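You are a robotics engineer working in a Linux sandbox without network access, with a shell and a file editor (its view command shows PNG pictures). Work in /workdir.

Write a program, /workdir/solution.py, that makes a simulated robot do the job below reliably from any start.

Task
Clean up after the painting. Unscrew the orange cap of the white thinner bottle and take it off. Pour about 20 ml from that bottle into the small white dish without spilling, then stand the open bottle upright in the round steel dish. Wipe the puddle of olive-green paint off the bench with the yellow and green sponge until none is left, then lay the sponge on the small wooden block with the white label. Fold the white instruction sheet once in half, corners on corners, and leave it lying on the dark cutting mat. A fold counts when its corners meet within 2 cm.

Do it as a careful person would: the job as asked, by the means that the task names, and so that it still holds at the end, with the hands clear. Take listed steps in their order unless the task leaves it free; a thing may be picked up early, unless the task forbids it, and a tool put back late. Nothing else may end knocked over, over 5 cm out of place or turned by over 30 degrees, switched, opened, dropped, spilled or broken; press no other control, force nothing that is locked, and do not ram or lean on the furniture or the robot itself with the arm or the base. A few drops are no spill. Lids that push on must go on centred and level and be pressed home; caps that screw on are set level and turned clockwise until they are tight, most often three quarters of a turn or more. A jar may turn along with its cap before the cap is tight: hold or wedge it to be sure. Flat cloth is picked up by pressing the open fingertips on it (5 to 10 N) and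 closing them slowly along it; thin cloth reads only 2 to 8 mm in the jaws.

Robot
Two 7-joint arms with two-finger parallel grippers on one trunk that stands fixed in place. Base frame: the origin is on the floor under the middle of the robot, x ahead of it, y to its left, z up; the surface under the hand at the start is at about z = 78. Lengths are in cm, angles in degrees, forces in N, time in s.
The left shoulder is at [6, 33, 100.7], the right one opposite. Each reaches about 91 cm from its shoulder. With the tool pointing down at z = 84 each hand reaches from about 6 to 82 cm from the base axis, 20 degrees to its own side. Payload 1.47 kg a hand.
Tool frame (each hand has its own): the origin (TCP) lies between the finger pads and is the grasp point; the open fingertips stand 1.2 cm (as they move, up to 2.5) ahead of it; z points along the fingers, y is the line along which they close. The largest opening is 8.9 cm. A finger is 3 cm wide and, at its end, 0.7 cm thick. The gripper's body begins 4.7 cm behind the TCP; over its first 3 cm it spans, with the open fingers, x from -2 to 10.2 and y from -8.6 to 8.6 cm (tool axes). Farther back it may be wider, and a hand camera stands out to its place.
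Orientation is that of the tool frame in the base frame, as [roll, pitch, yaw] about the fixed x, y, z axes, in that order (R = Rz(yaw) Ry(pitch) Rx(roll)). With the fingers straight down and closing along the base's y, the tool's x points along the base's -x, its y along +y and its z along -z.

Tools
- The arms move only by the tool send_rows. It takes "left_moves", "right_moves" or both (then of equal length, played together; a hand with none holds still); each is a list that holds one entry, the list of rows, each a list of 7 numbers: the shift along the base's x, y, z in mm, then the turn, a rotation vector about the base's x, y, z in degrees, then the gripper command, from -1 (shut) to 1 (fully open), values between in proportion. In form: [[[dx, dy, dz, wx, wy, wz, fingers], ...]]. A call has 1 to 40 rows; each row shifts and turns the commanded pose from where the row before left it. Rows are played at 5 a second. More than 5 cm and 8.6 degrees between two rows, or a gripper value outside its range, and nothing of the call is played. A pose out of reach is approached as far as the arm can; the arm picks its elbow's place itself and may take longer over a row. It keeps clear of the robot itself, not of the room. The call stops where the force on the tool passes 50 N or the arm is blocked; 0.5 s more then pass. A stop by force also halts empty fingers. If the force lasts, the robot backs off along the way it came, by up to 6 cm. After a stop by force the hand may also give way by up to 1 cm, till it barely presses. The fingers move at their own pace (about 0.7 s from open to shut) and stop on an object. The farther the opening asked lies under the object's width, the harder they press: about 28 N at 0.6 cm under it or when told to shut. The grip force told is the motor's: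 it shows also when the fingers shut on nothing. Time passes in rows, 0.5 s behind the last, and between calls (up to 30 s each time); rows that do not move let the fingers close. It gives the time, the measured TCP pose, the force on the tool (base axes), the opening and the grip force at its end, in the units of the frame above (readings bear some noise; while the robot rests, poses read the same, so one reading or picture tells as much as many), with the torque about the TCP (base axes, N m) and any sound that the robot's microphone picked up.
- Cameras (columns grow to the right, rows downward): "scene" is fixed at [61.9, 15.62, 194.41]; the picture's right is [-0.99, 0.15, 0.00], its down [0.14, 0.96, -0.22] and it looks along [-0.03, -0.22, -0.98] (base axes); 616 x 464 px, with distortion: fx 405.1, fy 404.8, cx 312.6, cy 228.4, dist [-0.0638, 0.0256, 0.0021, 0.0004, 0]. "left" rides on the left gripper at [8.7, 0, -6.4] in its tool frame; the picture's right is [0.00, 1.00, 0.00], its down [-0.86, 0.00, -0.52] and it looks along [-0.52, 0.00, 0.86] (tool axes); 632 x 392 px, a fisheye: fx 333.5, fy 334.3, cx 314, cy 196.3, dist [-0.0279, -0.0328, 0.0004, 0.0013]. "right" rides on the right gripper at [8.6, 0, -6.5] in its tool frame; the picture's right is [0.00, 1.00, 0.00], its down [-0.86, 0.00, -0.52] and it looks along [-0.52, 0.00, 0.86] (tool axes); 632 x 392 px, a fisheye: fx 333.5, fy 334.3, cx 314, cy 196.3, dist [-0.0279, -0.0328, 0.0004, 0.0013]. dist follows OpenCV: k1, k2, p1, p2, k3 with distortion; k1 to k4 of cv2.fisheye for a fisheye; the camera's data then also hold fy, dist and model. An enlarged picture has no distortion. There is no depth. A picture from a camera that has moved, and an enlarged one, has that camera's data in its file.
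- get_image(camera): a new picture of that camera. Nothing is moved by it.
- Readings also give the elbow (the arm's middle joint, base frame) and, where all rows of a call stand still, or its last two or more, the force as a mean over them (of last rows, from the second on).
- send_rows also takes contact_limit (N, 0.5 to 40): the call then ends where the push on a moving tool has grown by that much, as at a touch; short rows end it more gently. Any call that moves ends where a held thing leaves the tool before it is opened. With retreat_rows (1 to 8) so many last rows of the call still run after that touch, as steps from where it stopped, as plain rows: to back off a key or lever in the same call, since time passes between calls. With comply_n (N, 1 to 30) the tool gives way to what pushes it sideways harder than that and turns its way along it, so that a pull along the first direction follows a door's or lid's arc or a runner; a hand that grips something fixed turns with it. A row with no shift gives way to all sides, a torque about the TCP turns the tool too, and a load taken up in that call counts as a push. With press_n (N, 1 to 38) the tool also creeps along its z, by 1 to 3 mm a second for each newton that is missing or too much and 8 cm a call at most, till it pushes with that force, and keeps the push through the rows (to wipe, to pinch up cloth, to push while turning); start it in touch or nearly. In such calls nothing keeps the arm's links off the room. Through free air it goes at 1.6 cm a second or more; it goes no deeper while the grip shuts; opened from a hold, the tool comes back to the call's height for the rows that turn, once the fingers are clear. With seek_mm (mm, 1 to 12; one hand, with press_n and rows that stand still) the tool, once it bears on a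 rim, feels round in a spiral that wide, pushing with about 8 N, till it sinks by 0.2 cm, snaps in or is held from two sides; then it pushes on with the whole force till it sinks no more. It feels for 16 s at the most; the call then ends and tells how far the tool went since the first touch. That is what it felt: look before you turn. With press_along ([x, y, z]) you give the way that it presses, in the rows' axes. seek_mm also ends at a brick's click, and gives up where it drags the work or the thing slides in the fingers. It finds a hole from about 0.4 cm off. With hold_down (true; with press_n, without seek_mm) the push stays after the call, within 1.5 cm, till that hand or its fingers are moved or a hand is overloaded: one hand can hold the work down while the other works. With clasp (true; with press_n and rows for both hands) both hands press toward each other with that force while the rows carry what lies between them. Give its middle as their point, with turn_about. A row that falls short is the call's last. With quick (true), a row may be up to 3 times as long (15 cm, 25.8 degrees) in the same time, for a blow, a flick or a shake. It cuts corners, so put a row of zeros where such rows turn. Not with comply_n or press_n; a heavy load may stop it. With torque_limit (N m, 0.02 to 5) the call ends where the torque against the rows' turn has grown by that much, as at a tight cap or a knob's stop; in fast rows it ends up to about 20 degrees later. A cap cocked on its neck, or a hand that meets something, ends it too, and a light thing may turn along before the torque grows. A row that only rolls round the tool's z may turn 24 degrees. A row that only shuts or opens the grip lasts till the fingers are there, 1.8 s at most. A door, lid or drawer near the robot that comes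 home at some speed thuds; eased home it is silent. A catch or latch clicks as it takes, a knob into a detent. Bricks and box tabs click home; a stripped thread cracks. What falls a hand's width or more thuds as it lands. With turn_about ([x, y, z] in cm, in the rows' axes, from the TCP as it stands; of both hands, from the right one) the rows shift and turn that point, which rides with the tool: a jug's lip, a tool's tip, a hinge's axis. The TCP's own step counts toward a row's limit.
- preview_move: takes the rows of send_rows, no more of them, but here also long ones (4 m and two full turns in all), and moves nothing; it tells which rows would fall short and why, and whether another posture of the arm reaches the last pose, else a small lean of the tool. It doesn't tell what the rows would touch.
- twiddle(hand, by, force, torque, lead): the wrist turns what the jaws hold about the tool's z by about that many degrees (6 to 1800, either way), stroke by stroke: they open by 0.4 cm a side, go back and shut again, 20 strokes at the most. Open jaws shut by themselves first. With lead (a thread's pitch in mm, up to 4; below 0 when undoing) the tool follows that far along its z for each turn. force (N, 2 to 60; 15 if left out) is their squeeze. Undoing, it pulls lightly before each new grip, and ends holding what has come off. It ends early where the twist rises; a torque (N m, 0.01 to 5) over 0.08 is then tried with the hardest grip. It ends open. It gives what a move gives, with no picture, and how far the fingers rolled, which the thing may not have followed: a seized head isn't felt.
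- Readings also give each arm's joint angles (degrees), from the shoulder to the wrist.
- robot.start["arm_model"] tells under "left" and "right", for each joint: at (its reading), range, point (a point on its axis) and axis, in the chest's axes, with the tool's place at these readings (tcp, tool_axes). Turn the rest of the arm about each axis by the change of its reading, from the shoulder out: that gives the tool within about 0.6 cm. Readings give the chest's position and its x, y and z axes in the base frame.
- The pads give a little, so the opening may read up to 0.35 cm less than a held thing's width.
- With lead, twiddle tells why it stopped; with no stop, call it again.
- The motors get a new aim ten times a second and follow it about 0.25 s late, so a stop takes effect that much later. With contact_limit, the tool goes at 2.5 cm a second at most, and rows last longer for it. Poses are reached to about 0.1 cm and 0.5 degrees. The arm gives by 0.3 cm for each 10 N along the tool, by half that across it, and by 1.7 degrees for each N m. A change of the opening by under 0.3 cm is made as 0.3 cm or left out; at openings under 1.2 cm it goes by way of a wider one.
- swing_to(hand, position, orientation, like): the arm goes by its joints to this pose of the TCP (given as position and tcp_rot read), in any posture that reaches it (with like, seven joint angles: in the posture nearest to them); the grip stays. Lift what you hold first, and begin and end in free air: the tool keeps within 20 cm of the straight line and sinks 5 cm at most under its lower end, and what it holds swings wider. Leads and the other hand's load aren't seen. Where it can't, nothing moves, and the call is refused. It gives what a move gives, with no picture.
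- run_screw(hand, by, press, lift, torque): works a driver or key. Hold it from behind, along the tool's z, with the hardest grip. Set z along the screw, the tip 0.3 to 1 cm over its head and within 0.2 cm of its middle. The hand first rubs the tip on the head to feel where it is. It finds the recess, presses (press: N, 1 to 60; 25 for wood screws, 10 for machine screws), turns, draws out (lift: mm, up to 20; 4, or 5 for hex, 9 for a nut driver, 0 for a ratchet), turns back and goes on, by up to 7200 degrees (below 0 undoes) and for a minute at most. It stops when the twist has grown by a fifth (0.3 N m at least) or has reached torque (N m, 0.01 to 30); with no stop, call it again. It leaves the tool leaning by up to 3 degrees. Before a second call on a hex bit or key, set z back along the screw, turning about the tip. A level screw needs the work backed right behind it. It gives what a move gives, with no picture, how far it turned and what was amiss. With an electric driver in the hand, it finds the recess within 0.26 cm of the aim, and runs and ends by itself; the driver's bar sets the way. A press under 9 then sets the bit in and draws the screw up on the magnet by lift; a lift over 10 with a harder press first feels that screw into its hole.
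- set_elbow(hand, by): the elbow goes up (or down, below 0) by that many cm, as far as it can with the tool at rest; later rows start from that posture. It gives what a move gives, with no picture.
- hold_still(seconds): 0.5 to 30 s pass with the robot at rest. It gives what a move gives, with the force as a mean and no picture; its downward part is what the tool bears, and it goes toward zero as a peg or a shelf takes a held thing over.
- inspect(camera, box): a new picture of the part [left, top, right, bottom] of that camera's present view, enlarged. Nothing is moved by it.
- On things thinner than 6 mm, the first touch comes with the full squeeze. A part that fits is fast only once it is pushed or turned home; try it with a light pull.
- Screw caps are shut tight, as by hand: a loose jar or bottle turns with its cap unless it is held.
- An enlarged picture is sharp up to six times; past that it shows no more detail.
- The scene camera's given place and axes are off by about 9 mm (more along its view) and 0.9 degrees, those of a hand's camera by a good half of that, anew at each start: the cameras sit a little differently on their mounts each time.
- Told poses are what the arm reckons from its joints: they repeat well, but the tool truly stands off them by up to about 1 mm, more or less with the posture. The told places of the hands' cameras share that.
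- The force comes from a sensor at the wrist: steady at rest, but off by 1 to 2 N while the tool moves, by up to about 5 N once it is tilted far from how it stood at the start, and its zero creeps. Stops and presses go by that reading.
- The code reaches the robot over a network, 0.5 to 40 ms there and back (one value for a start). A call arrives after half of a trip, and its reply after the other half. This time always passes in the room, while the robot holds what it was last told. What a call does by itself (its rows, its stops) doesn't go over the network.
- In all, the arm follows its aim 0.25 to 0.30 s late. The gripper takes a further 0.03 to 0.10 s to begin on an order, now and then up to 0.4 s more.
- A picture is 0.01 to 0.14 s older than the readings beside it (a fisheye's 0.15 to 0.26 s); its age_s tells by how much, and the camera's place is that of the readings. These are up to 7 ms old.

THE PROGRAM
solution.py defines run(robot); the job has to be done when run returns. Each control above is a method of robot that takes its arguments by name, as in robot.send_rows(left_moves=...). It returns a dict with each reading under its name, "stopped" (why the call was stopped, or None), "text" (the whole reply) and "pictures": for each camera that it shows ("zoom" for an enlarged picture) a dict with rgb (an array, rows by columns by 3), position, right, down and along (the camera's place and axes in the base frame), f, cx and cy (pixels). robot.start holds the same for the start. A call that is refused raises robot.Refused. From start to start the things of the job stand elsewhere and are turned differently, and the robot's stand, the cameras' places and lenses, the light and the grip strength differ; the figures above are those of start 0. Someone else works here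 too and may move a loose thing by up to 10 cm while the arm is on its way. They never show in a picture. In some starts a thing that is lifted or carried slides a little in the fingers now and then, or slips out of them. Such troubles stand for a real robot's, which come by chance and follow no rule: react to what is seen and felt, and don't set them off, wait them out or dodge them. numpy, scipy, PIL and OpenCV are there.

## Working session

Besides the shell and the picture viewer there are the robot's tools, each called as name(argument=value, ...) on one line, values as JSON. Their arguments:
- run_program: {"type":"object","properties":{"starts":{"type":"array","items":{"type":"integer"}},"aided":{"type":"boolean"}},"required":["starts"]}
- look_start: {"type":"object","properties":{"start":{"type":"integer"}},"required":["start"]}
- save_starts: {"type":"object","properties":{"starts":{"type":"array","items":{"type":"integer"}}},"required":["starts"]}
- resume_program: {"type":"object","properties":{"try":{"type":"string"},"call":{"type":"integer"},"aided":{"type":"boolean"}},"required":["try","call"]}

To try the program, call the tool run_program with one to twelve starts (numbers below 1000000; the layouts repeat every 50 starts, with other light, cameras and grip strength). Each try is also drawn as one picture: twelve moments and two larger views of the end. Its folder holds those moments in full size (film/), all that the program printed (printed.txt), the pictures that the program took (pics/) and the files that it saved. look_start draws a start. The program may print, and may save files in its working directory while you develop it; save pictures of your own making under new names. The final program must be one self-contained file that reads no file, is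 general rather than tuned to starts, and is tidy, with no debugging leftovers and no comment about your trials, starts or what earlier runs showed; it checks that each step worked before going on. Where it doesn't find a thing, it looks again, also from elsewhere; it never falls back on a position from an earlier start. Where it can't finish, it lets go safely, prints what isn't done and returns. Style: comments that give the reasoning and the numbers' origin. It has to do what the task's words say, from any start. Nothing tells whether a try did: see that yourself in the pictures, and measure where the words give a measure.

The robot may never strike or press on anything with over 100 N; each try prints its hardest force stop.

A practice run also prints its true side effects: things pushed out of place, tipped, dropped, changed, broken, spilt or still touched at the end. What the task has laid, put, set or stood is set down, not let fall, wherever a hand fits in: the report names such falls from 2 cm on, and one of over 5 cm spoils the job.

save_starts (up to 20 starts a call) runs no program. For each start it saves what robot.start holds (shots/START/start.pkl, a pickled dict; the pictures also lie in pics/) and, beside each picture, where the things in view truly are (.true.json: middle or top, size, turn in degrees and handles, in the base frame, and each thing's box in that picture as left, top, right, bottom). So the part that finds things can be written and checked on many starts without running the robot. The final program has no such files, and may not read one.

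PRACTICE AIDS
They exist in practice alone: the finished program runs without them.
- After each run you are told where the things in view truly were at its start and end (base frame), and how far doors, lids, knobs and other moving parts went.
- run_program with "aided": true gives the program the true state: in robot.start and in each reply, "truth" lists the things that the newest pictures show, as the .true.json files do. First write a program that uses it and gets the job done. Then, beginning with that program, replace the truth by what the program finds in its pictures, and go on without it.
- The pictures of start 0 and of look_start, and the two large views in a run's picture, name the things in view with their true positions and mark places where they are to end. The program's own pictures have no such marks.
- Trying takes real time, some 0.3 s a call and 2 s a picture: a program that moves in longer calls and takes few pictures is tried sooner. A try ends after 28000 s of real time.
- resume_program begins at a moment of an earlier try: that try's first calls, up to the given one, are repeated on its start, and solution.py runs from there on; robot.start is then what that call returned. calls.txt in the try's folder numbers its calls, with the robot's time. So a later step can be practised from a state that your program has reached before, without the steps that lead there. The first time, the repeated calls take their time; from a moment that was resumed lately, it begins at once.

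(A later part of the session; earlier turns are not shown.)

run_program(starts=[8034,8025,8018,2020,3031,8002,8004,8006,8013,8022,8024,8029], aided=true)

```text
start 8034: the program ran to its end; ended at 575 s after 310 calls; force stops 0; side effects: none; picture: runs/045_start8034/film.png
truly, at the start (base frame, cm): thinner bottle middle [35.6, -38.9, 83.8], turned -121.0 degrees; white mixing dish middle [40.0, -9.9, 79.1], turned -90.0 degrees; dish top [43.6, 32.2, 79.4], turned -89.0 degrees; sponge middle [23.7, 20.2, 79.6]; wooden display base middle [24.3, -7.0, 78.9], turned 89.0 degrees; instruction sheet middle [60.7, 2.5, 78.3], its own corners [[45.2, 11.8, 78.0], [46.7, -8.9, 78.0], [76.1, -6.8, 78.3], [74.6, 13.9, 78.4]], 100% lying open; cutting mat top [70.3, 3.8, 78.3], turned -90.0 degrees; thinner cap middle [35.6, -38.9, 89.2], turned -121.0 degrees; timer dial middle [52.5, -33.5, 82.8], turned to 0.0 degrees (shut 0.0, open 355.0); kitchen timer middle [52.5, -33.5, 79.7], turned -90.0 degrees; black computer mouse middle [58.0, -21.9, 80.1], turned -87.0 degrees; left mouse button middle [60.3, -20.0, 81.0], turned to -0.0 degrees (shut 0.0, open 2.0); right mouse button middle [60.6, -23.5, 81.0], turned to -0.0 degrees (shut 0.0, open 2.0); curved black tubing middle [60.0, 18.8, 78.4]; steel parts dish middle [43.6, 32.2, 80.1], turned -89.0 degrees; blue sprue nippers middle [70.9, -18.1, 78.7], turned -90.0 degrees
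truly, at the end (base frame, cm): thinner bottle middle [43.3, 32.2, 85.2], turned 163.0 degrees; white mixing dish middle [40.0, -9.9, 79.1], turned -90.0 degrees; dish top [43.6, 32.2, 79.4], turned -89.0 degrees; sponge middle [24.3, -7.1, 81.3]; wooden display base middle [24.3, -7.0, 78.9], turned 89.0 degrees; instruction sheet middle [67.0, 0.4, 78.7], its own corners [[73.2, 11.3, 78.8], [74.7, -9.4, 78.4], [74.8, -9.6, 78.3], [73.6, 11.2, 78.4]], 52% lying open; cutting mat top [70.3, 3.8, 78.3], turned -90.0 degrees; thinner cap middle [38.4, 48.2, 78.7], turned -166.0 degrees; steel parts dish middle [43.6, 32.2, 80.1], turned -89.0 degrees; timer dial middle [52.5, -33.5, 82.8], turned to 0.0 degrees (shut 0.0, open 355.0); wooden stirrer middle [50.7, 60.5, 78.1], turned -88.0 degrees; lamp head middle [69.0, 46.8, 117.3], turned to 0.0 degrees (shut -25.0, open 45.0); tweezer leg middle [48.7, -65.9, 78.4], turned to -0.0 degrees (shut 0.0, open 6.0); pencil middle [55.0, -57.5, 78.4], turned -2.0 degrees; steel tweezers middle [49.3, -66.7, 78.4], turned -90.0 degrees; yellow paint brush middle [54.2, 59.0, 78.2], turned -96.0 degrees
truly, parts that move: timer dial turns from 0 (shut) to 355 (open) degrees: 0 at the start, 0 to 0 on the way, 0 at the end; left mouse button turns from 0 (shut) to 2 (open) degrees: -0 at the start, -0 to -0 on the way, -0 at the end; right mouse button turns from 0 (shut) to 2 (open) degrees: -0 at the start, -0 to -0 on the way, -0 at the end; lamp head turns from -25 (shut) to 45 (open) degrees: 0 at the start, 0 to 0 on the way, 0 at the end; scroll wheel turns from 0 (shut) to 360 (open) degrees: 0 at the start, 0 to 0 on the way, 0 at the end; tweezer leg turns from 0 (shut) to 6 (open) degrees: -0 at the start, -0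 to -0 on the way, -0 at the end; nipper handle turns from 0 (shut) to 18 (open) degrees: -0 at the start, -0 to -0 on the way, -0 at the end
The job is done. real 2258

start 8025: the program ran to its end; ended at 501 s after 273 calls; force stops 0; side effects: none; picture: runs/045_start8025/film.png
truly, at the start (base frame, cm): thinner bottle middle [43.3, -33.3, 83.8], turned 146.0 degrees; white mixing dish middle [28.0, 5.6, 79.1], turned -171.0 degrees; dish top [36.6, 36.2, 79.4], turned -136.0 degrees; sponge middle [39.6, 21.6, 79.6]; wooden display base middle [29.1, -27.9, 78.9], turned 92.0 degrees; instruction sheet middle [65.7, 2.5, 78.3], its own corners [[50.2, 11.8, 78.0], [51.7, -8.9, 78.0], [81.1, -6.8, 78.3], [79.6, 13.9, 78.4]], 100% lying open; cutting mat top [75.3, 3.8, 78.3], turned -90.0 degrees; thinner cap middle [43.3, -33.3, 89.2], turned 146.0 degrees; timer dial middle [57.5, -33.5, 82.8], turned to 0.0 degrees (shut 0.0, open 355.0); steel parts dish middle [36.6, 36.2, 80.1], turned -136.0 degrees; kitchen timer middle [57.5, -33.5, 79.7], turned -90.0 degrees; black computer mouse middle [63.0, -21.9, 80.1], turned -87.0 degrees; left mouse button middle [65.3, -20.0, 81.0], turned to -0.0 degrees (shut 0.0, open 2.0); right mouse button middle [65.6, -23.5, 81.0], turned to -0.0 degrees (shut 0.0, open 2.0)
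truly, at the end (base frame, cm): thinner bottle middle [36.6, 36.2, 85.2], turned 56.0 degrees; white mixing dish middle [28.0, 5.6, 79.1], turned -171.0 degrees; dish top [36.6, 36.2, 79.4], turned -136.0 degrees; sponge middle [29.2, -28.1, 81.3]; wooden display base middle [29.1, -27.9, 78.9], turned 92.0 degrees; instruction sheet middle [72.0, 0.4, 78.6], its own corners [[78.2, 11.3, 78.4], [79.9, -9.4, 78.4], [80.0, -9.4, 78.3], [78.4, 11.4, 78.3]], 52% lying open; cutting mat top [75.3, 3.8, 78.3], turned -90.0 degrees; thinner cap middle [44.0, 51.8, 78.7], turned 87.0 degrees; steel parts dish middle [36.6, 36.2, 80.1], turned -136.0 degrees; timer dial middle [57.5, -33.5, 82.8], turned to 0.0 degrees (shut 0.0, open 355.0); wooden stirrer middle [55.7, 60.5, 78.1], turned -88.0 degrees; tweezer leg middle [53.7, -65.9, 78.4], turned to -0.0 degrees (shut 0.0, open 6.0); steel tweezers middle [54.3, -66.7, 78.4], turned -90.0 degrees; pencil middle [60.0, -57.5, 78.4], turned -2.0 degrees; kitchen timer middle [57.5, -33.5, 79.7], turned -90.0 degrees; yellow paint brush middle [59.2, 59.0, 78.2], turned -96.0 degrees
truly, parts that move: timer dial turns from 0 (shut) to 355 (open) degrees: 0 at the start, 0 to 0 on the way, 0 at the end; left mouse button turns from 0 (shut) to 2 (open) degrees: -0 at the start, -0 to -0 on the way, -0 at the end; right mouse button turns from 0 (shut) to 2 (open) degrees: -0 at the start, -0 to -0 on the way, -0 at the end; lamp head turns from -25 (shut) to 45 (open) degrees: 0 at the start, 0 to 0 on the way, 0 at the end; scroll wheel turns from 0 (shut) to 360 (open) degrees: 0 at the start, 0 to 0 on the way, 0 at the end; tweezer leg turns from 0 (shut) to 6 (open) degrees: -0 at the start, -0 to -0 on the way,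 -0 at the end; nipper handle turns from 0 (shut) to 18 (open) degrees: -0 at the start, -0 to -0 on the way, -0 at the end
The job is done. real 1942

start 8018: the program ran to its end; ended at 532 s after 286 calls; force stops 0; side effects: none; picture: runs/045_start8018/film.png
truly, at the start (base frame, cm): thinner bottle middle [36.2, -8.7, 83.8], turned -162.0 degrees; white mixing dish middle [26.8, -1.4, 79.1], turned -44.0 degrees; dish top [33.4, 20.3, 79.4], turned 164.0 degrees; sponge middle [31.5, 37.7, 79.6]; wooden display base middle [43.2, -37.8, 78.9], turned 113.0 degrees; instruction sheet middle [65.7, 2.5, 78.3], its own corners [[50.2, 11.8, 78.0], [51.7, -8.9, 78.0], [81.1, -6.8, 78.3], [79.6, 13.9, 78.4]], 100% lying open; cutting mat top [75.3, 3.8, 78.3], turned -90.0 degrees; thinner cap middle [36.2, -8.7, 89.2], turned -162.0 degrees; steel parts dish middle [33.4, 20.3, 80.1], turned 164.0 degrees; timer dial middle [57.5, -33.5, 82.8], turned to 0.0 degrees (shut 0.0, open 355.0); black computer mouse middle [63.0, -21.9, 80.1], turned -87.0 degrees; left mouse button middle [65.3, -20.0, 81.0], turned to -0.0 degrees (shut 0.0, open 2.0); kitchen timer middle [57.5, -33.5, 79.7], turned -90.0 degrees; right mouse button middle [65.6, -23.5, 81.0], turned to -0.0 degrees (shut 0.0, open 2.0); curved black tubing middle [65.0, 18.8, 78.4]; narrow sprue middle [69.8, 25.7, 78.7], turned -90.0 degrees
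truly, at the end (base frame, cm): thinner bottle middle [33.2, 20.4, 85.2], turned 53.0 degrees; white mixing dish middle [26.8, -1.4, 79.1], turned -44.0 degrees; dish top [33.4, 20.3, 79.4], turned 164.0 degrees; sponge middle [43.2, -37.8, 81.3]; wooden display base middle [43.2, -37.8, 78.9], turned 113.0 degrees; instruction sheet middle [71.8, 0.5, 78.5], its own corners [[77.7, 11.6, 78.8], [79.9, -9.0, 78.4], [79.9, -9.3, 78.3], [78.1, 11.4, 78.4]], 52% lying open; cutting mat top [75.3, 3.8, 78.3], turned -90.0 degrees; thinner cap middle [42.7, 45.6, 78.7], turned 94.0 degrees; timer dial middle [57.5, -33.5, 82.8], turned to 0.0 degrees (shut 0.0, open 355.0); wooden stirrer middle [55.7, 60.5, 78.1], turned -88.0 degrees; tweezer leg middle [53.7, -65.9, 78.4], turned to -0.0 degrees (shut 0.0, open 6.0); steel tweezers middle [54.3, -66.7, 78.4], turned -90.0 degrees; pencil middle [60.0, -57.5, 78.4], turned -2.0 degrees; yellow paint brush middle [59.2, 59.0, 78.2], turned -96.0 degrees; kitchen timer middle [57.5, -33.5, 79.7], turned -90.0 degrees; lamp head middle [74.0, 46.8, 117.3], turned to 0.0 degrees (shut -25.0, open 45.0)
truly, parts that move: timer dial turns from 0 (shut) to 355 (open) degrees: 0 at the start, 0 to 0 on the way, 0 at the end; left mouse button turns from 0 (shut) to 2 (open) degrees: -0 at the start, -0 to -0 on the way, -0 at the end; right mouse button turns from 0 (shut) to 2 (open) degrees: -0 at the start, -0 to -0 on the way, -0 at the end; nipper handle turns from 0 (shut) to 18 (open) degrees: -0 at the start, -0 to -0 on the way, -0 at the end; lamp head turns from -25 (shut) to 45 (open) degrees: 0 at the start, 0 to 0 on the way, 0 at the end; scroll wheel turns from 0 (shut) to 360 (open) degrees: 0 at the start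, 0 to 0 on the way, 0 at the end; tweezer leg turns from 0 (shut) to 6 (open) degrees: -0 at the start, -0 to -0 on the way, -0 at the end
The job is done. real 2241

start 2020: the program ran to its end; ended at 602 s after 340 calls; force stops 0; side effects: none; picture: runs/045_start2020/film.png
truly, at the start (base frame, cm): thinner bottle middle [26.7, -17.4, 83.8], turned -39.0 degrees; white mixing dish middle [26.4, 4.2, 79.1], turned -12.0 degrees; dish top [31.5, 45.0, 79.4], turned -66.0 degrees; sponge middle [28.8, 19.9, 79.6]; wooden display base middle [37.8, -35.7, 78.9], turned -86.0 degrees; instruction sheet middle [65.7, 7.5, 78.3], its own corners [[50.2, 16.8, 78.0], [51.7, -3.9, 78.0], [81.1, -1.8, 78.3], [79.7, 18.9, 78.4]], 100% lying open; cutting mat top [75.3, 8.8, 78.3], turned -90.0 degrees; thinner cap middle [26.7, -17.4, 89.2], turned -39.0 degrees; timer dial middle [57.5, -28.5, 82.8], turned to 0.0 degrees (shut 0.0, open 355.0); kitchen timer middle [57.5, -28.5, 79.7], turned -90.0 degrees; black computer mouse middle [63.0, -16.9, 80.1], turned -87.0 degrees; left mouse button middle [65.3, -15.0, 81.0], turned to -0.0 degrees (shut 0.0, open 2.0); right mouse button middle [65.6, -18.5, 81.0], turned to -0.0 degrees (shut 0.0, open 2.0); steel parts dish middle [31.5, 45.0, 80.1], turned -66.0 degrees
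truly, at the end (base frame, cm): thinner bottle middle [31.5, 44.9, 85.2], turned -133.0 degrees; white mixing dish middle [26.4, 4.2, 79.1], turned -12.0 degrees; sponge middle [44.4, -52.0, 79.6]; wooden display base middle [37.8, -35.7, 78.9], turned -86.0 degrees; instruction sheet middle [72.0, 5.4, 78.7], its own corners [[78.2, 16.4, 78.6], [79.9, -4.3, 78.4], [80.0, -4.4, 78.3], [78.4, 16.3, 78.4]], 52% lying open; cutting mat top [75.3, 8.8, 78.3], turned -90.0 degrees; steel parts dish middle [31.5, 45.0, 80.1], turned -66.0 degrees; thinner cap middle [44.1, 45.0, 78.7], turned -144.0 degrees; tweezer leg middle [53.7, -60.9, 78.4], turned to -0.0 degrees (shut 0.0, open 6.0); steel tweezers middle [54.3, -61.7, 78.4], turned -90.0 degrees; pencil middle [60.0, -52.5, 78.4], turned -2.0 degrees; wooden stirrer middle [55.7, 65.5, 78.1], turned -88.0 degrees; timer dial middle [57.5, -28.5, 82.8], turned to 0.0 degrees (shut 0.0, open 355.0); yellow paint brush middle [59.2, 64.0, 78.2], turned -96.0 degrees; kitchen timer middle [57.5, -28.5, 79.7], turned -90.0 degrees; blue paint brush middle [63.1, 66.5, 78.3], turned -85.0 degrees
truly, parts that move: timer dial turns from 0 (shut) to 355 (open) degrees: 0 at the start, 0 to 0 on the way, 0 at the end; left mouse button turns from 0 (shut) to 2 (open) degrees: -0 at the start, -0 to -0 on the way, -0 at the end; right mouse button turns from 0 (shut) to 2 (open) degrees: -0 at the start, -0 to -0 on the way, -0 at the end; scroll wheel turns from 0 (shut) to 360 (open) degrees: 0 at the start, 0 to 0 on the way, 0 at the end; tweezer leg turns from 0 (shut) to 6 (open) degrees: -0 at the start, -0 to -0 on the way, -0 at the end; nipper handle turns from 0 (shut) to 18 (open) degrees: -0 at the start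, -0 to -0 on the way, -0 at the end
Not done: laying the sponge on the block (the sponge can't be laid on the block) real 2173

start 3031: the program ran to its end; ended at 592 s after 325 calls; force stops 0; side effects: none; picture: runs/045_start3031/film.png
truly, at the start (base frame, cm): thinner bottle middle [44.8, -22.9, 83.8], turned 98.0 degrees; white mixing dish middle [34.8, -14.0, 79.1], turned 21.0 degrees; dish top [43.5, 43.3, 79.4], turned 41.0 degrees; sponge middle [27.8, 34.4, 79.6]; wooden display base middle [33.7, -43.3, 78.9], turned 67.0 degrees; instruction sheet middle [65.7, -2.5, 78.3], its own corners [[50.2, 6.8, 78.0], [51.7, -13.9, 78.0], [81.1, -11.8, 78.3], [79.6, 8.9, 78.4]], 100% lying open; cutting mat top [75.3, -1.2, 78.3], turned -90.0 degrees; thinner cap middle [44.8, -22.9, 89.2], turned 98.0 degrees; narrow sprue middle [69.8, 20.7, 78.7], turned -90.0 degrees; steel parts dish middle [43.5, 43.3, 80.1], turned 41.0 degrees; timer dial middle [57.5, -38.5, 82.8], turned to 0.0 degrees (shut 0.0, open 355.0); black rubber tyre middle [78.6, 12.2, 79.0]; black computer mouse middle [63.0, -26.9, 80.1], turned -87.0 degrees; left mouse button middle [65.3, -25.0, 81.0], turned to -0.0 degrees (shut 0.0, open 2.0); kitchen timer middle [57.5, -38.5, 79.7], turned -90.0 degrees; lamp head middle [74.0, 41.8, 117.3], turned to 0.0 degrees (shut -25.0, open 45.0)
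truly, at the end (base frame, cm): thinner bottle middle [43.2, 43.2, 85.2], turned 10.0 degrees; white mixing dish middle [34.8, -14.0, 79.1], turned 21.0 degrees; dish top [43.5, 43.3, 79.4], turned 41.0 degrees; sponge middle [33.8, -43.5, 81.3]; wooden display base middle [33.7, -43.3, 78.9], turned 67.0 degrees; instruction sheet middle [72.0, -4.4, 78.5], its own corners [[78.3, 6.6, 78.4], [80.0, -14.1, 78.4], [80.0, -14.2, 78.3], [78.4, 6.5, 78.3]], 51% lying open; cutting mat top [75.3, -1.2, 78.3], turned -90.0 degrees; steel parts dish middle [43.5, 43.3, 80.1], turned 41.0 degrees; thinner cap middle [40.5, 30.0, 78.7], turned -5.0 degrees; timer dial middle [57.5, -38.5, 82.8], turned to 0.0 degrees (shut 0.0, open 355.0); wooden stirrer middle [55.7, 55.5, 78.1], turned -88.0 degrees; kitchen timer middle [57.5, -38.5, 79.7], turned -90.0 degrees; yellow paint brush middle [59.2, 54.1, 78.2], turned -96.0 degrees; pencil middle [60.0, -62.5, 78.4], turned -2.0 degrees; tweezer leg middle [53.7, -70.9, 78.4], turned to -0.0 degrees (shut 0.0, open 6.0); steel tweezers middle [54.3, -71.7, 78.4], turned -90.0 degrees
truly, parts that move: timer dial turns from 0 (shut) to 355 (open) degrees: 0 at the start, 0 to 0 on the way, 0 at the end; left mouse button turns from 0 (shut) to 2 (open) degrees: -0 at the start, -0 to -0 on the way, -0 at the end; lamp head turns from -25 (shut) to 45 (open) degrees: 0 at the start, 0 to 0 on the way, 0 at the end; right mouse button turns from 0 (shut) to 2 (open) degrees: -0 at the start, -0 to -0 on the way, -0 at the end; scroll wheel turns from 0 (shut) to 360 (open) degrees: 0 at the start, 0 to 0 on the way, 0 at the end; tweezer leg turns from 0 (shut) to 6 (open) degrees: -0 at the start, -0 to -0 on the way, -0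 at the end; nipper handle turns from 0 (shut) to 18 (open) degrees: -0 at the start, -0 to -0 on the way, -0 at the end
The job is done. real 2167

start 8002: the program ran to its end; ended at 531 s after 283 calls; force stops 0; side effects: none; picture: runs/045_start8002/film.png
truly, at the start (base frame, cm): thinner bottle middle [35.0, -14.1, 83.8], turned 107.0 degrees; white mixing dish middle [31.5, 2.5, 79.1], turned 33.0 degrees; dish top [53.1, 35.6, 79.4], turned 154.0 degrees; sponge middle [40.3, 26.0, 79.6]; wooden display base middle [34.3, -33.2, 78.9], turned -143.0 degrees; instruction sheet middle [70.7, 2.5, 78.3], its own corners [[55.2, 11.8, 78.0], [56.7, -8.9, 78.0], [86.1, -6.8, 78.3], [84.6, 13.9, 78.4]], 100% lying open; cutting mat top [80.3, 3.8, 78.3], turned -90.0 degrees; thinner cap middle [35.0, -14.1, 89.2], turned 107.0 degrees; steel parts dish middle [53.1, 35.6, 80.1], turned 154.0 degrees; narrow sprue middle [74.8, 25.7, 78.7], turned -90.0 degrees; timer dial middle [62.5, -33.5, 82.8], turned to 0.0 degrees (shut 0.0, open 355.0); kitchen timer middle [62.5, -33.5, 79.7], turned -90.0 degrees
truly, at the end (base frame, cm): thinner bottle middle [52.8, 35.6, 85.2], turned -10.0 degrees; white mixing dish middle [31.5, 2.5, 79.1], turned 33.0 degrees; dish top [53.1, 35.6, 79.4], turned 154.0 degrees; sponge middle [34.3, -33.3, 81.3]; wooden display base middle [34.3, -33.2, 78.9], turned -143.0 degrees; instruction sheet middle [74.8, 0.6, 78.6], its own corners [[80.7, 11.7, 78.5], [83.0, -9.0, 78.4], [83.1, -8.9, 78.3], [80.7, 11.7, 78.4]], 51% lying open; cutting mat top [80.3, 3.8, 78.3], turned -90.0 degrees; thinner cap middle [39.7, 44.9, 78.7], turned 2.0 degrees; steel parts dish middle [53.1, 35.6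, 80.1], turned 154.0 degrees; wooden stirrer middle [60.7, 60.5, 78.1], turned -88.0 degrees; timer dial middle [62.5, -33.5, 82.8], turned to 0.0 degrees (shut 0.0, open 355.0); tweezer leg middle [58.7, -65.9, 78.4], turned to -0.0 degrees (shut 0.0, open 6.0); steel tweezers middle [59.3, -66.7, 78.4], turned -90.0 degrees; pencil middle [65.0, -57.5, 78.4], turned -2.0 degrees; kitchen timer middle [62.5, -33.5, 79.7], turned -90.0 degrees; yellow paint brush middle [64.2, 59.1, 78.2], turned -96.0 degrees
truly, parts that move: timer dial turns from 0 (shut) to 355 (open) degrees: 0 at the start, 0 to 0 on the way, 0 at the end; left mouse button turns from 0 (shut) to 2 (open) degrees: -0 at the start, -0 to -0 on the way, -0 at the end; right mouse button turns from 0 (shut) to 2 (open) degrees: -0 at the start, -0 to -0 on the way, -0 at the end; scroll wheel turns from 0 (shut) to 360 (open) degrees: 0 at the start, 0 to 0 on the way, 0 at the end; tweezer leg turns from 0 (shut) to 6 (open) degrees: -0 at the start, -0 to -0 on the way, -0 at the end; lamp head turns from -25 (shut) to 45 (open) degrees: 0 at the start, 0 to 0 on the way, 0 at the end; nipper handle turns from 0 (shut) to 18 (open) degrees: -0 at the start, -0 to -0 on the way, -0 at the end
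The job is done. real 2095

start 8004: the program ran to its end; ended at 595 s after 309 calls; force stops 0; side effects: none; picture: runs/045_start8004/film.png
truly, at the start (base frame, cm): thinner bottle middle [46.5, -40.8, 83.8], turned 33.0 degrees; white mixing dish middle [44.9, -31.3, 79.1], turned 138.0 degrees; dish top [42.9, 20.2, 79.4], turned 77.0 degrees; sponge middle [46.4, 34.7, 79.6]; wooden display base middle [41.0, -14.9, 78.9], turned 40.0 degrees; instruction sheet middle [65.7, -2.5, 78.3], its own corners [[50.2, 6.8, 78.0], [51.7, -13.9, 78.0], [81.1, -11.8, 78.3], [79.6, 8.9, 78.4]], 100% lying open; cutting mat top [75.3, -1.2, 78.3], turned -90.0 degrees; thinner cap middle [46.5, -40.8, 89.2], turned 33.0 degrees; steel parts dish middle [42.9, 20.2, 80.1], turned 77.0 degrees; timer dial middle [57.5, -38.5, 82.8], turned to 0.0 degrees (shut 0.0, open 355.0); kitchen timer middle [57.5, -38.5, 79.7], turned -90.0 degrees; black computer mouse middle [63.0, -26.9, 80.1], turned -87.0 degrees; left mouse button middle [65.3, -25.0, 81.0], turned to -0.0 degrees (shut 0.0, open 2.0); right mouse button middle [65.6, -28.5, 81.0], turned to -0.0 degrees (shut 0.0, open 2.0)
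truly, at the end (base frame, cm): thinner bottle middle [42.7, 20.0, 85.2], turned -60.0 degrees; white mixing dish middle [44.9, -31.3, 79.1], turned 138.0 degrees; sponge middle [40.8, -15.1, 81.3]; wooden display base middle [41.0, -14.9, 78.9], turned 40.0 degrees; instruction sheet middle [71.9, -4.4, 78.5], its own corners [[78.3, 6.5, 78.4], [79.7, -14.2, 78.4], [79.7, -14.4, 78.3], [78.5, 6.4, 78.3]], 52% lying open; cutting mat top [75.3, -1.2, 78.3], turned -90.0 degrees; thinner cap middle [46.5, 50.9, 78.7], turned -11.0 degrees; timer dial middle [57.5, -38.5, 82.8], turned to 0.0 degrees (shut 0.0, open 355.0); wooden stirrer middle [55.7, 55.5, 78.1], turned -88.0 degrees; kitchen timer middle [57.5, -38.5, 79.7], turned -90.0 degrees; yellow paint brush middle [59.2, 54.0, 78.2], turned -96.0 degrees; pencil middle [60.0, -62.5, 78.4], turned -2.0 degrees; tweezer leg middle [53.7, -70.9, 78.4], turned to -0.0 degrees (shut 0.0, open 6.0); steel tweezers middle [54.3, -71.7, 78.4], turned -90.0 degrees; lamp head middle [74.0, 41.8, 117.3], turned to 0.0 degrees (shut -25.0, open 45.0); blue paint brush middle [63.1, 56.5, 78.3], turned -85.0 degrees
truly, parts that move: timer dial turns from 0 (shut) to 355 (open) degrees: 0 at the start, 0 to 0 on the way, 0 at the end; left mouse button turns from 0 (shut) to 2 (open) degrees: -0 at the start, -0 to -0 on the way, -0 at the end; right mouse button turns from 0 (shut) to 2 (open) degrees: -0 at the start, -0 to -0 on the way, -0 at the end; lamp head turns from -25 (shut) to 45 (open) degrees: 0 at the start, 0 to 0 on the way, 0 at the end; scroll wheel turns from 0 (shut) to 360 (open) degrees: 0 at the start, 0 to 0 on the way, 0 at the end; tweezer leg turns from 0 (shut) to 6 (open) degrees: -0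 at the start, -0 to -0 on the way, -0 at the end; nipper handle turns from 0 (shut) to 18 (open) degrees: -0 at the start, -0 to -0 on the way, -0 at the end
The job is done. real 2502

start 8006: the program ran to its end; ended at 556 s after 295 calls; force stops 0; side effects: none; picture: runs/045_start8006/film.png
truly, at the start (base frame, cm): thinner bottle middle [44.9, -31.6, 83.8], turned 39.0 degrees; white mixing dish middle [47.2, -21.4, 79.1], turned 11.0 degrees; dish top [47.3, 32.2, 79.4], turned 157.0 degrees; sponge middle [42.3, 16.1, 79.6]; wooden display base middle [29.1, -44.6, 78.9], turned 46.0 degrees; instruction sheet middle [65.7, -2.5, 78.3], its own corners [[50.2, 6.8, 78.0], [51.7, -13.9, 78.0], [81.1, -11.8, 78.3], [79.6, 8.9, 78.4]], 100% lying open; cutting mat top [75.3, -1.2, 78.3], turned -90.0 degrees; thinner cap middle [44.9, -31.6, 89.2], turned 39.0 degrees; timer dial middle [57.5, -38.5, 82.8], turned to 0.0 degrees (shut 0.0, open 355.0)
truly, at the end (base frame, cm): thinner bottle middle [47.2, 32.4, 85.2], turned -54.0 degrees; white mixing dish middle [47.2, -21.4, 79.1], turned 11.0 degrees; dish top [47.3, 32.2, 79.4], turned 157.0 degrees; sponge middle [29.0, -44.6, 81.3]; wooden display base middle [29.1, -44.6, 78.9], turned 46.0 degrees; instruction sheet middle [72.2, -4.5, 78.6], its own corners [[78.1, 6.6, 78.5], [80.4, -14.0, 78.4], [80.5, -14.0, 78.3], [78.2, 6.6, 78.4]], 51% lying open; cutting mat top [75.3, -1.2, 78.3], turned -90.0 degrees; thinner cap middle [39.2, 46.3, 78.7], turned -37.0 degrees; timer dial middle [57.5, -38.5, 82.8], turned to 0.0 degrees (shut 0.0, open 355.0); steel parts dish middle [47.3, 32.2, 80.1], turned 157.0 degrees; wooden stirrer middle [55.7, 55.5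, 78.1], turned -88.0 degrees; kitchen timer middle [57.5, -38.5, 79.7], turned -90.0 degrees; yellow paint brush middle [59.2, 54.0, 78.2], turned -96.0 degrees; pencil middle [60.0, -62.5, 78.4], turned -2.0 degrees; tweezer leg middle [53.7, -70.9, 78.4], turned to -0.0 degrees (shut 0.0, open 6.0); steel tweezers middle [54.3, -71.7, 78.4], turned -90.0 degrees
truly, parts that move: timer dial turns from 0 (shut) to 355 (open) degrees: 0 at the start, 0 to 0 on the way, 0 at the end; lamp head turns from -25 (shut) to 45 (open) degrees: 0 at the start, 0 to 0 on the way, 0 at the end; left mouse button turns from 0 (shut) to 2 (open) degrees: -0 at the start, -0 to -0 on the way, -0 at the end; right mouse button turns from 0 (shut) to 2 (open) degrees: -0 at the start, -0 to -0 on the way, -0 at the end; scroll wheel turns from 0 (shut) to 360 (open) degrees: 0 at the start, 0 to 0 on the way, 0 at the end; tweezer leg turns from 0 (shut) to 6 (open) degrees: -0 at the start, -0 to -0 on the way, -0 at the end; nipper handle turns from 0 (shut) to 18 (open) degrees: -0 at the start, -0 to -0 on the way, -0 at the end
The job is done. real 2095

start 8013: the program ran to its end; ended at 605 s after 312 calls; force stops 0; side effects: none; picture: runs/045_start8013/film.png
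truly, at the start (base frame, cm): thinner bottle middle [43.0, -40.4, 83.8], turned -86.0 degrees; white mixing dish middle [43.8, -29.8, 79.1], turned 137.0 degrees; dish top [39.5, 42.4, 79.4], turned 180.0 degrees; sponge middle [30.9, 27.0, 79.6]; wooden display base middle [32.2, -28.9, 78.9], turned -174.0 degrees; instruction sheet middle [65.7, 2.5, 78.3], its own corners [[50.2, 11.8, 78.0], [51.7, -8.9, 78.0], [81.1, -6.8, 78.3], [79.6, 13.9, 78.4]], 100% lying open; cutting mat top [75.3, 3.8, 78.3], turned -90.0 degrees; thinner cap middle [43.0, -40.4, 89.2], turned -86.0 degrees; timer dial middle [57.5, -33.5, 82.8], turned to 0.0 degrees (shut 0.0, open 355.0); kitchen timer middle [57.5, -33.5, 79.7], turned -90.0 degrees; black computer mouse middle [63.0, -21.9, 80.1], turned -87.0 degrees; right mouse button middle [65.6, -23.5, 81.0], turned to -0.0 degrees (shut 0.0, open 2.0); left mouse button middle [65.3, -20.0, 81.0], turned to -0.0 degrees (shut 0.0, open 2.0)
truly, at the end (base frame, cm): thinner bottle middle [39.3, 42.3, 85.2], turned -145.0 degrees; white mixing dish middle [43.8, -29.8, 79.1], turned 137.0 degrees; sponge middle [32.2, -28.8, 81.3]; wooden display base middle [32.2, -28.9, 78.9], turned -174.0 degrees; instruction sheet middle [71.9, 0.2, 78.6], its own corners [[77.8, 11.3, 79.1], [80.1, -9.2, 79.2], [80.2, -9.4, 78.3], [78.1, 11.3, 78.4]], 52% lying open; cutting mat top [75.3, 3.8, 78.3], turned -90.0 degrees; steel parts dish middle [39.5, 42.4, 80.1], turned 180.0 degrees; thinner cap middle [52.2, 45.1, 78.7], turned -149.0 degrees; timer dial middle [57.5, -33.5, 82.8], turned to 0.0 degrees (shut 0.0, open 355.0); wooden stirrer middle [55.7, 60.5, 78.1], turned -88.0 degrees; tweezer leg middle [53.7, -65.9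, 78.4], turned to -0.0 degrees (shut 0.0, open 6.0); steel tweezers middle [54.3, -66.7, 78.4], turned -90.0 degrees; pencil middle [60.0, -57.5, 78.4], turned -2.0 degrees; yellow paint brush middle [59.2, 59.0, 78.2], turned -96.0 degrees; kitchen timer middle [57.5, -33.5, 79.7], turned -90.0 degrees; lamp head middle [74.0, 46.8, 117.3], turned to 0.0 degrees (shut -25.0, open 45.0)
truly, parts that move: timer dial turns from 0 (shut) to 355 (open) degrees: 0 at the start, 0 to 0 on the way, 0 at the end; right mouse button turns from 0 (shut) to 2 (open) degrees: -0 at the start, -0 to -0 on the way, -0 at the end; left mouse button turns from 0 (shut) to 2 (open) degrees: -0 at the start, -0 to -0 on the way, -0 at the end; lamp head turns from -25 (shut) to 45 (open) degrees: 0 at the start, 0 to 0 on the way, 0 at the end; scroll wheel turns from 0 (shut) to 360 (open) degrees: 0 at the start, 0 to 0 on the way, 0 at the end; tweezer leg turns from 0 (shut) to 6 (open) degrees: -0 at the start, -0 to -0 on the way, -0 at the end; nipper handle turns from 0 (shut) to 18 (open) degrees: -0 at the start, -0 to -0 on the way, -0 at the end
The job is done. real 2316

start 8022: the program ran to its end; ended at 570 s after 296 calls; force stops 0; side effects: none; picture: runs/045_start8022/film.png
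truly, at the start (base frame, cm): thinner bottle middle [28.6, -31.7, 83.8], turned -158.0 degrees; white mixing dish middle [32.4, -22.8, 79.1], turned 111.0 degrees; dish top [46.8, 43.4, 79.4], turned -160.0 degrees; sponge middle [31.8, 30.9, 79.6]; wooden display base middle [39.6, -38.4, 78.9], turned 176.0 degrees; instruction sheet middle [65.7, 2.5, 78.3], its own corners [[50.2, 11.8, 78.0], [51.7, -8.9, 78.0], [81.1, -6.8, 78.3], [79.6, 13.9, 78.4]], 100% lying open; cutting mat top [75.3, 3.8, 78.3], turned -90.0 degrees; thinner cap middle [28.6, -31.7, 89.2], turned -158.0 degrees; timer dial middle [57.5, -33.5, 82.8], turned to 0.0 degrees (shut 0.0, open 355.0); kitchen timer middle [57.5, -33.5, 79.7], turned -90.0 degrees; black computer mouse middle [63.0, -21.9, 80.1], turned -87.0 degrees; right mouse button middle [65.6, -23.5, 81.0], turned to -0.0 degrees (shut 0.0, open 2.0); left mouse button middle [65.3, -20.0, 81.0], turned to -0.0 degrees (shut 0.0, open 2.0)
truly, at the end (base frame, cm): thinner bottle middle [46.5, 43.4, 85.2], turned 127.0 degrees; white mixing dish middle [31.1, -28.6, 79.1], turned 112.0 degrees; dish top [46.8, 43.4, 79.4], turned -160.0 degrees; sponge middle [39.6, -38.3, 81.3]; wooden display base middle [39.6, -38.4, 78.9], turned 176.0 degrees; instruction sheet middle [71.8, 0.5, 78.7], its own corners [[78.1, 11.4, 78.5], [79.6, -9.3, 78.4], [79.6, -9.4, 78.3], [78.4, 11.3, 78.4]], 51% lying open; cutting mat top [75.3, 3.8, 78.3], turned -90.0 degrees; steel parts dish middle [46.8, 43.4, 80.1], turned -160.0 degrees; thinner cap middle [45.5, 30.1, 78.7], turned 111.0 degrees; timer dial middle [57.5, -33.5, 82.8], turned to 0.0 degrees (shut 0.0, open 355.0); wooden stirrer middle [55.7, 60.5, 78.1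], turned -88.0 degrees; tweezer leg middle [53.7, -65.9, 78.4], turned to -0.0 degrees (shut 0.0, open 6.0); steel tweezers middle [54.3, -66.7, 78.4], turned -90.0 degrees; pencil middle [60.0, -57.5, 78.4], turned -2.0 degrees; yellow paint brush middle [59.2, 59.0, 78.2], turned -96.0 degrees; kitchen timer middle [57.5, -33.5, 79.7], turned -90.0 degrees
truly, parts that move: timer dial turns from 0 (shut) to 355 (open) degrees: 0 at the start, 0 to 0 on the way, 0 at the end; right mouse button turns from 0 (shut) to 2 (open) degrees: -0 at the start, -0 to -0 on the way, -0 at the end; left mouse button turns from 0 (shut) to 2 (open) degrees: -0 at the start, -0 to -0 on the way, -0 at the end; lamp head turns from -25 (shut) to 45 (open) degrees: 0 at the start, 0 to 0 on the way, 0 at the end; scroll wheel turns from 0 (shut) to 360 (open) degrees: 0 at the start, 0 to 0 on the way, 0 at the end; tweezer leg turns from 0 (shut) to 6 (open) degrees: -0 at the start, -0 to -0 on the way, -0 at the end; nipper handle turns from 0 (shut) to 18 (open) degrees: -0 at the start, -0 to -0 on the way, -0 at the end
The job is done. real 2320

start 8024: the program ran to its end; ended at 574 s after 295 calls; force stops 0; side effects: none; picture: runs/045_start8024/film.png
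truly, at the start (base frame, cm): thinner bottle middle [40.1, -41.2, 83.8], turned -6.0 degrees; white mixing dish middle [45.4, -27.0, 79.1], turned 75.0 degrees; dish top [27.6, 33.2, 79.4], turned 86.0 degrees; sponge middle [42.8, 39.1, 79.6]; wooden display base middle [30.6, -39.9, 78.9], turned -2.0 degrees; instruction sheet middle [65.7, -2.5, 78.3], its own corners [[50.2, 6.8, 78.0], [51.7, -13.9, 78.0], [81.1, -11.8, 78.3], [79.6, 8.9, 78.4]], 100% lying open; cutting mat top [75.3, -1.2, 78.3], turned -90.0 degrees; thinner cap middle [40.1, -41.2, 89.2], turned -6.0 degrees; curved black tubing middle [65.0, 13.8, 78.4]; narrow sprue middle [69.8, 20.7, 78.7], turned -90.0 degrees; timer dial middle [57.5, -38.5, 82.8], turned to 0.0 degrees (shut 0.0, open 355.0); steel parts dish middle [27.6, 33.2, 80.1], turned 86.0 degrees; black rubber tyre middle [78.7, 12.2, 79.0]; kitchen timer middle [57.5, -38.5, 79.7], turned -90.0 degrees; left mouse button middle [65.3, -25.0, 81.0], turned to -0.0 degrees (shut 0.0, open 2.0); black computer mouse middle [63.0, -26.9, 80.1], turned -87.0 degrees
truly, at the end (base frame, cm): thinner bottle middle [27.6, 33.1, 85.2], turned -80.0 degrees; white mixing dish middle [45.4, -27.0, 79.1], turned 75.0 degrees; dish top [27.6, 33.2, 79.4], turned 86.0 degrees; sponge middle [30.4, -39.9, 81.3]; wooden display base middle [30.6, -39.9, 78.9], turned -2.0 degrees; instruction sheet middle [71.8, -4.6, 78.7], its own corners [[78.1, 6.3, 78.5], [79.7, -14.4, 78.4], [79.7, -14.5, 78.3], [78.3, 6.2, 78.4]], 52% lying open; cutting mat top [75.3, -1.2, 78.3], turned -90.0 degrees; thinner cap middle [33.6, 49.1, 78.7], turned -50.0 degrees; steel parts dish middle [27.6, 33.2, 80.1], turned 86.0 degrees; timer dial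 middle [57.5, -38.5, 82.8], turned to 0.0 degrees (shut 0.0, open 355.0); wooden stirrer middle [55.7, 55.5, 78.1], turned -88.0 degrees; kitchen timer middle [57.5, -38.5, 79.7], turned -90.0 degrees; yellow paint brush middle [59.2, 54.0, 78.2], turned -96.0 degrees; pencil middle [60.0, -62.5, 78.4], turned -2.0 degrees; tweezer leg middle [53.7, -70.9, 78.4], turned to -0.0 degrees (shut 0.0, open 6.0); steel tweezers middle [54.3, -71.7, 78.4], turned -90.0 degrees
truly, parts that move: timer dial turns from 0 (shut) to 355 (open) degrees: 0 at the start, 0 to 0 on the way, 0 at the end; left mouse button turns from 0 (shut) to 2 (open) degrees: -0 at the start, -0 to -0 on the way, -0 at the end; right mouse button turns from 0 (shut) to 2 (open) degrees: -0 at the start, -0 to -0 on the way, -0 at the end; scroll wheel turns from 0 (shut) to 360 (open) degrees: 0 at the start, 0 to 0 on the way, 0 at the end; tweezer leg turns from 0 (shut) to 6 (open) degrees: -0 at the start, -0 to -0 on the way, -0 at the end; nipper handle turns from 0 (shut) to 18 (open) degrees: -0 at the start, -0 to -0 on the way, -0 at the end
The job is done. real 2389

start 8029: the program ran to its end; ended at 638 s after 324 calls; force stops 0; side effects: none; picture: runs/045_start8029/film.png
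truly, at the start (base frame, cm): thinner bottle middle [42.8, -22.9, 83.8], turned 46.0 degrees; white mixing dish middle [32.1, -8.2, 79.1], turned -122.0 degrees; dish top [47.4, 38.4, 79.4], turned -21.0 degrees; sponge middle [32.9, 33.3, 79.6]; wooden display base middle [39.7, -35.3, 78.9], turned -81.0 degrees; instruction sheet middle [65.7, 2.5, 78.3], its own corners [[50.2, 11.8, 78.0], [51.7, -8.9, 78.0], [81.1, -6.8, 78.3], [79.6, 13.9, 78.4]], 100% lying open; cutting mat top [75.3, 3.8, 78.3], turned -90.0 degrees; thinner cap middle [42.8, -22.9, 89.2], turned 47.0 degrees; steel parts dish middle [47.4, 38.4, 80.1], turned -21.0 degrees; curved black tubing middle [65.0, 18.9, 78.4]; narrow sprue middle [69.8, 25.7, 78.7], turned -90.0 degrees; timer dial middle [57.5, -33.5, 82.8], turned to 0.0 degrees (shut 0.0, open 355.0); black computer mouse middle [63.0, -21.9, 80.1], turned -87.0 degrees; left mouse button middle [65.3, -20.0, 81.0], turned to -0.0 degrees (shut 0.0, open 2.0); kitchen timer middle [57.5, -33.5, 79.7], turned -90.0 degrees; lamp head middle [74.0, 46.8, 117.3], turned to 0.0 degrees (shut -25.0, open 45.0)
truly, at the end (base frame, cm): thinner bottle middle [47.2, 38.5, 85.2], turned -50.0 degrees; white mixing dish middle [32.1, -8.2, 79.1], turned -122.0 degrees; dish top [47.4, 38.4, 79.4], turned -21.0 degrees; sponge middle [39.7, -35.4, 81.3]; wooden display base middle [39.7, -35.3, 78.9], turned -81.0 degrees; instruction sheet middle [71.8, 1.0, 78.6], its own corners [[77.6, 12.2, 78.6], [80.2, -8.4, 78.8], [80.3, -8.4, 78.3], [77.7, 12.2, 78.4]], 52% lying open; cutting mat top [75.3, 3.8, 78.3], turned -90.0 degrees; thinner cap middle [38.1, 50.4, 78.7], turned -28.0 degrees; steel parts dish middle [47.4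, 38.4, 80.1], turned -21.0 degrees; timer dial middle [57.5, -33.5, 82.8], turned to 0.0 degrees (shut 0.0, open 355.0); wooden stirrer middle [55.7, 60.5, 78.1], turned -88.0 degrees; tweezer leg middle [53.7, -65.9, 78.4], turned to -0.0 degrees (shut 0.0, open 6.0); steel tweezers middle [54.3, -66.7, 78.4], turned -90.0 degrees; pencil middle [60.0, -57.5, 78.4], turned -2.0 degrees; yellow paint brush middle [59.2, 59.1, 78.2], turned -96.0 degrees; kitchen timer middle [57.5, -33.5, 79.7], turned -90.0 degrees
truly, parts that move: timer dial turns from 0 (shut) to 355 (open) degrees: 0 at the start, 0 to 0 on the way, 0 at the end; left mouse button turns from 0 (shut) to 2 (open) degrees: -0 at the start, -0 to -0 on the way, -0 at the end; lamp head turns from -25 (shut) to 45 (open) degrees: 0 at the start, 0 to 0 on the way, 0 at the end; right mouse button turns from 0 (shut) to 2 (open) degrees: -0 at the start, -0 to -0 on the way, -0 at the end; scroll wheel turns from 0 (shut) to 360 (open) degrees: 0 at the start, 0 to 0 on the way, 0 at the end; tweezer leg turns from 0 (shut) to 6 (open) degrees: -0 at the start, -0 to -0 on the way, -0 at the end; nipper handle turns from 0 (shut) to 18 (open) degrees: -0 at the start, -0 to -0 on the way, -0 at the end
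The job is done. real 2635
```

```bash
cd /workdir; ls; wc -l src/*; grep -v -E "^  (tilt|mouth|dab|STOP .*as much as|swing)" runs/045_start2020/log.txt | tail -n 120
```

```text
__pycache__
build.py
data.py
dev.py
devmain.py
exp_drop.py
exp_fold14.py
expa.py
expb.py
inject.py
lib.py
montage.py
pics
runs
shots
solution.py
src
start0
tmp
truth.py
v.sh
      0 src/__pycache__
     86 src/a_geom.py
     83 src/b_view.py
    195 src/c_hand.py
     94 src/d_calib.py
    182 src/e_find.py
    144 src/f_room.py
     91 src/g_liquid.py
    619 src/h_job.py
      7 src/head.txt
    333 src/i_fold.py
     37 src/j_run.py
   1871 total
  calib 1208 854 0.104 [-0.34  0.02 -1.07 -0.39  0.23  0.09 -0.04  0.5   0.19 -0.45 -0.11 -0.31]
  found cap [ 26.68 -17.34   0.  ] [0.78, 0.29]
  found white dish [26.61  4.3   0.  ] [0.58, 0.27]
  found steel dish [31.45 45.14  0.  ] [0.55]
  found sponge [ 28.76  19.95 174.18] [0.73]
  block end 4 0.23 0
  block end 184 0.01 0
  found block [ 37.78 -35.56   4.05] [0.66, 0.23, 0.23, 0.22]
  found sheet [65.64  7.56  3.87] [0.49, 0.28, 0.21]
DONE the whole job 25.3
  INJECT moved cap [ 18.78 -15.75   0.  ]
  NOT found cap [] (array([ 18.78, -15.75,   0.  ]), 1.5)
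  found cap [ 26.7  -17.48   0.  ] [0.82]
  found cap [ 26.68 -17.49   0.  ] [0.96]
  hold right 4.36 27.9
  set down True 0.03999999999999204
  found cap [ 29.45 -17.6    0.  ] [0.89]
  hold left 2.6 27.9
  hold right 4.24 27.7
  twiddle  3.84 [0. 0. 0.] [2.  0.8 2.8]
  twiddle it has come off its thread and is still held 2.56 [ 0.1 -0.2  0. ] [2.  0.8 2.8]
  hold left 2.56 28.3
DONE opening the bottle, and so pouring and standing it in the steel dish 131.1
  set down True 0.01999999999999602
DONE laying the cap aside 145.5
  INJECT moved white dish [25.21 -2.9   0.  ]
  NOT found white dish [(array([20.58, -7.94,  0.  ]), np.float64(0.21193425357341766))] (array([25.21, -2.9 ,  0.  ]), 1.5)
  found white dish [26.26  4.4   0.  ] [0.54]
  found white dish [26.31  4.38  0.  ] [0.55]
  settled 19.96293134672765
DONE pouring 20 ml into the white dish 204.4
  INJECT moved steel dish [23.41 44.19  0.  ]
  hold left 2.04 28.0
  NOT found steel dish [(array([29.67, 44.89,  0.  ]), np.float64(0.08411704003810883))] (array([23.41, 44.19,  0.  ]), 1.5)
  NOT found steel dish [(array([31.21, 44.99,  0.  ]), 0.0)] (array([23.41, 44.19,  0.  ]), 12)
  found steel dish [31.48 45.04  0.  ] [0.61]
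  found steel dish [31.41 44.97  0.  ] [0.83]
  set down True 0.12999999999999545
DONE standing the bottle in the steel dish 258.4
DONE clearing the hands 263.2
  found white dish [26.72  4.32  0.  ] [0.49]
  found sponge [ 28.78  19.87 174.59] [0.66]
  block end 4 0.24 1.0
  block end 184 0.04 -1.0
  found block [ 37.84 -35.6    3.85] [0.6]
  INJECT moved sponge [ 19.9   22.95 185.62]
  found sponge [26.19 20.18 -5.91] [0.66]
  found sponge [ 28.87  19.88 174.21] [0.95]
  found sponge [ 28.83  19.9  174.37] [0.95]
  hold left 4.64 8.9
  set down True 0.010000000000005116
  found sponge [ 29.87  18.59 150.07] [0.95]
  hold right 4.6 8.1
  paint 0 25.359 340.3
  plan 30 [array([37.49, 12.  ]), array([39.24,  7.5 ]), array([37.74, 16.  ]), array([35.24, 11.5 ])]
  paint 1 0.0 413.5
DONE wiping up the paint 413.5
  INJECT moved block [ 32.9  -44.05  19.07]
  block end 0 0.0 0.9
  block end 180 0.03 -0.9
  found block [ 27.26 -38.77   0.  ] [0.42]
  block end 6 0.04 1.0
  block end 186 -0.01 -1.0
  found block [ 26.85 -34.43   5.65] [0.44]
  block end 2 0.03 1.0
  block end 182 0.01 -1.0
  found block [ 26.76 -30.48   2.27] [0.53]
  block end 5 0.02 1.0
  block end 185 -0.0 -1.0
  found block [ 26.86 -26.52   4.64] [0.5]
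FAIL laying the sponge on the block Trouble("the sponge can't be laid on the block") "/workdir/inject.py", line 20, in new     def new(self,*a,**k): fn(self,*a); return old(self,*a,**k)                                               ~~~
DONE clearing the hands 449.8
  INJECT moved sheet [71.76 11.54  4.97]
  found sheet [68.66  7.81  3.88] [0.37]
  found sheet [65.81  7.52  3.62] [0.57, 0.3, 0.21]
  found sheet [65.78  7.54  3.83] [0.64, 0.33, 0.32, 0.31]
  plan 0 2.5 0 46
  end 0.34 -0.2 -0.09
  sides 0.37 10.3 -10.65
  press [-0.4  2.1  7.1] [ 32.08  36.11 114.61]
  covered 0.37981057 0.18902247
  end 0.34 0.2 0.24
  sides 0.34 10.6 -10.45
  end 0.37 -0.05 -0.09
  printed 0.19656181
  end 0.37 -0.05 0.24
  printed 0.23096204
  end 0.37 0.05 -0.09
  printed 0.27982903
  end 0.36 0.45 -0.42
  printed 0.007122278
  end 0.36 1.65 -0.42
  printed 0.005295992
  press [0.5 0.3 6.1] [ 30.61  29.9  117.1 ]
  end 0.29 0.05 0.24
  end 0.44 -0.1 0.24
  mismatch 0.09999999999993642
DONE folding the sheet 600.1
DONE clearing the hands 601.7
Not done: laying the sponge on the block (the sponge can't be laid on the block)wc: src/__pycache__: Is a directory
```

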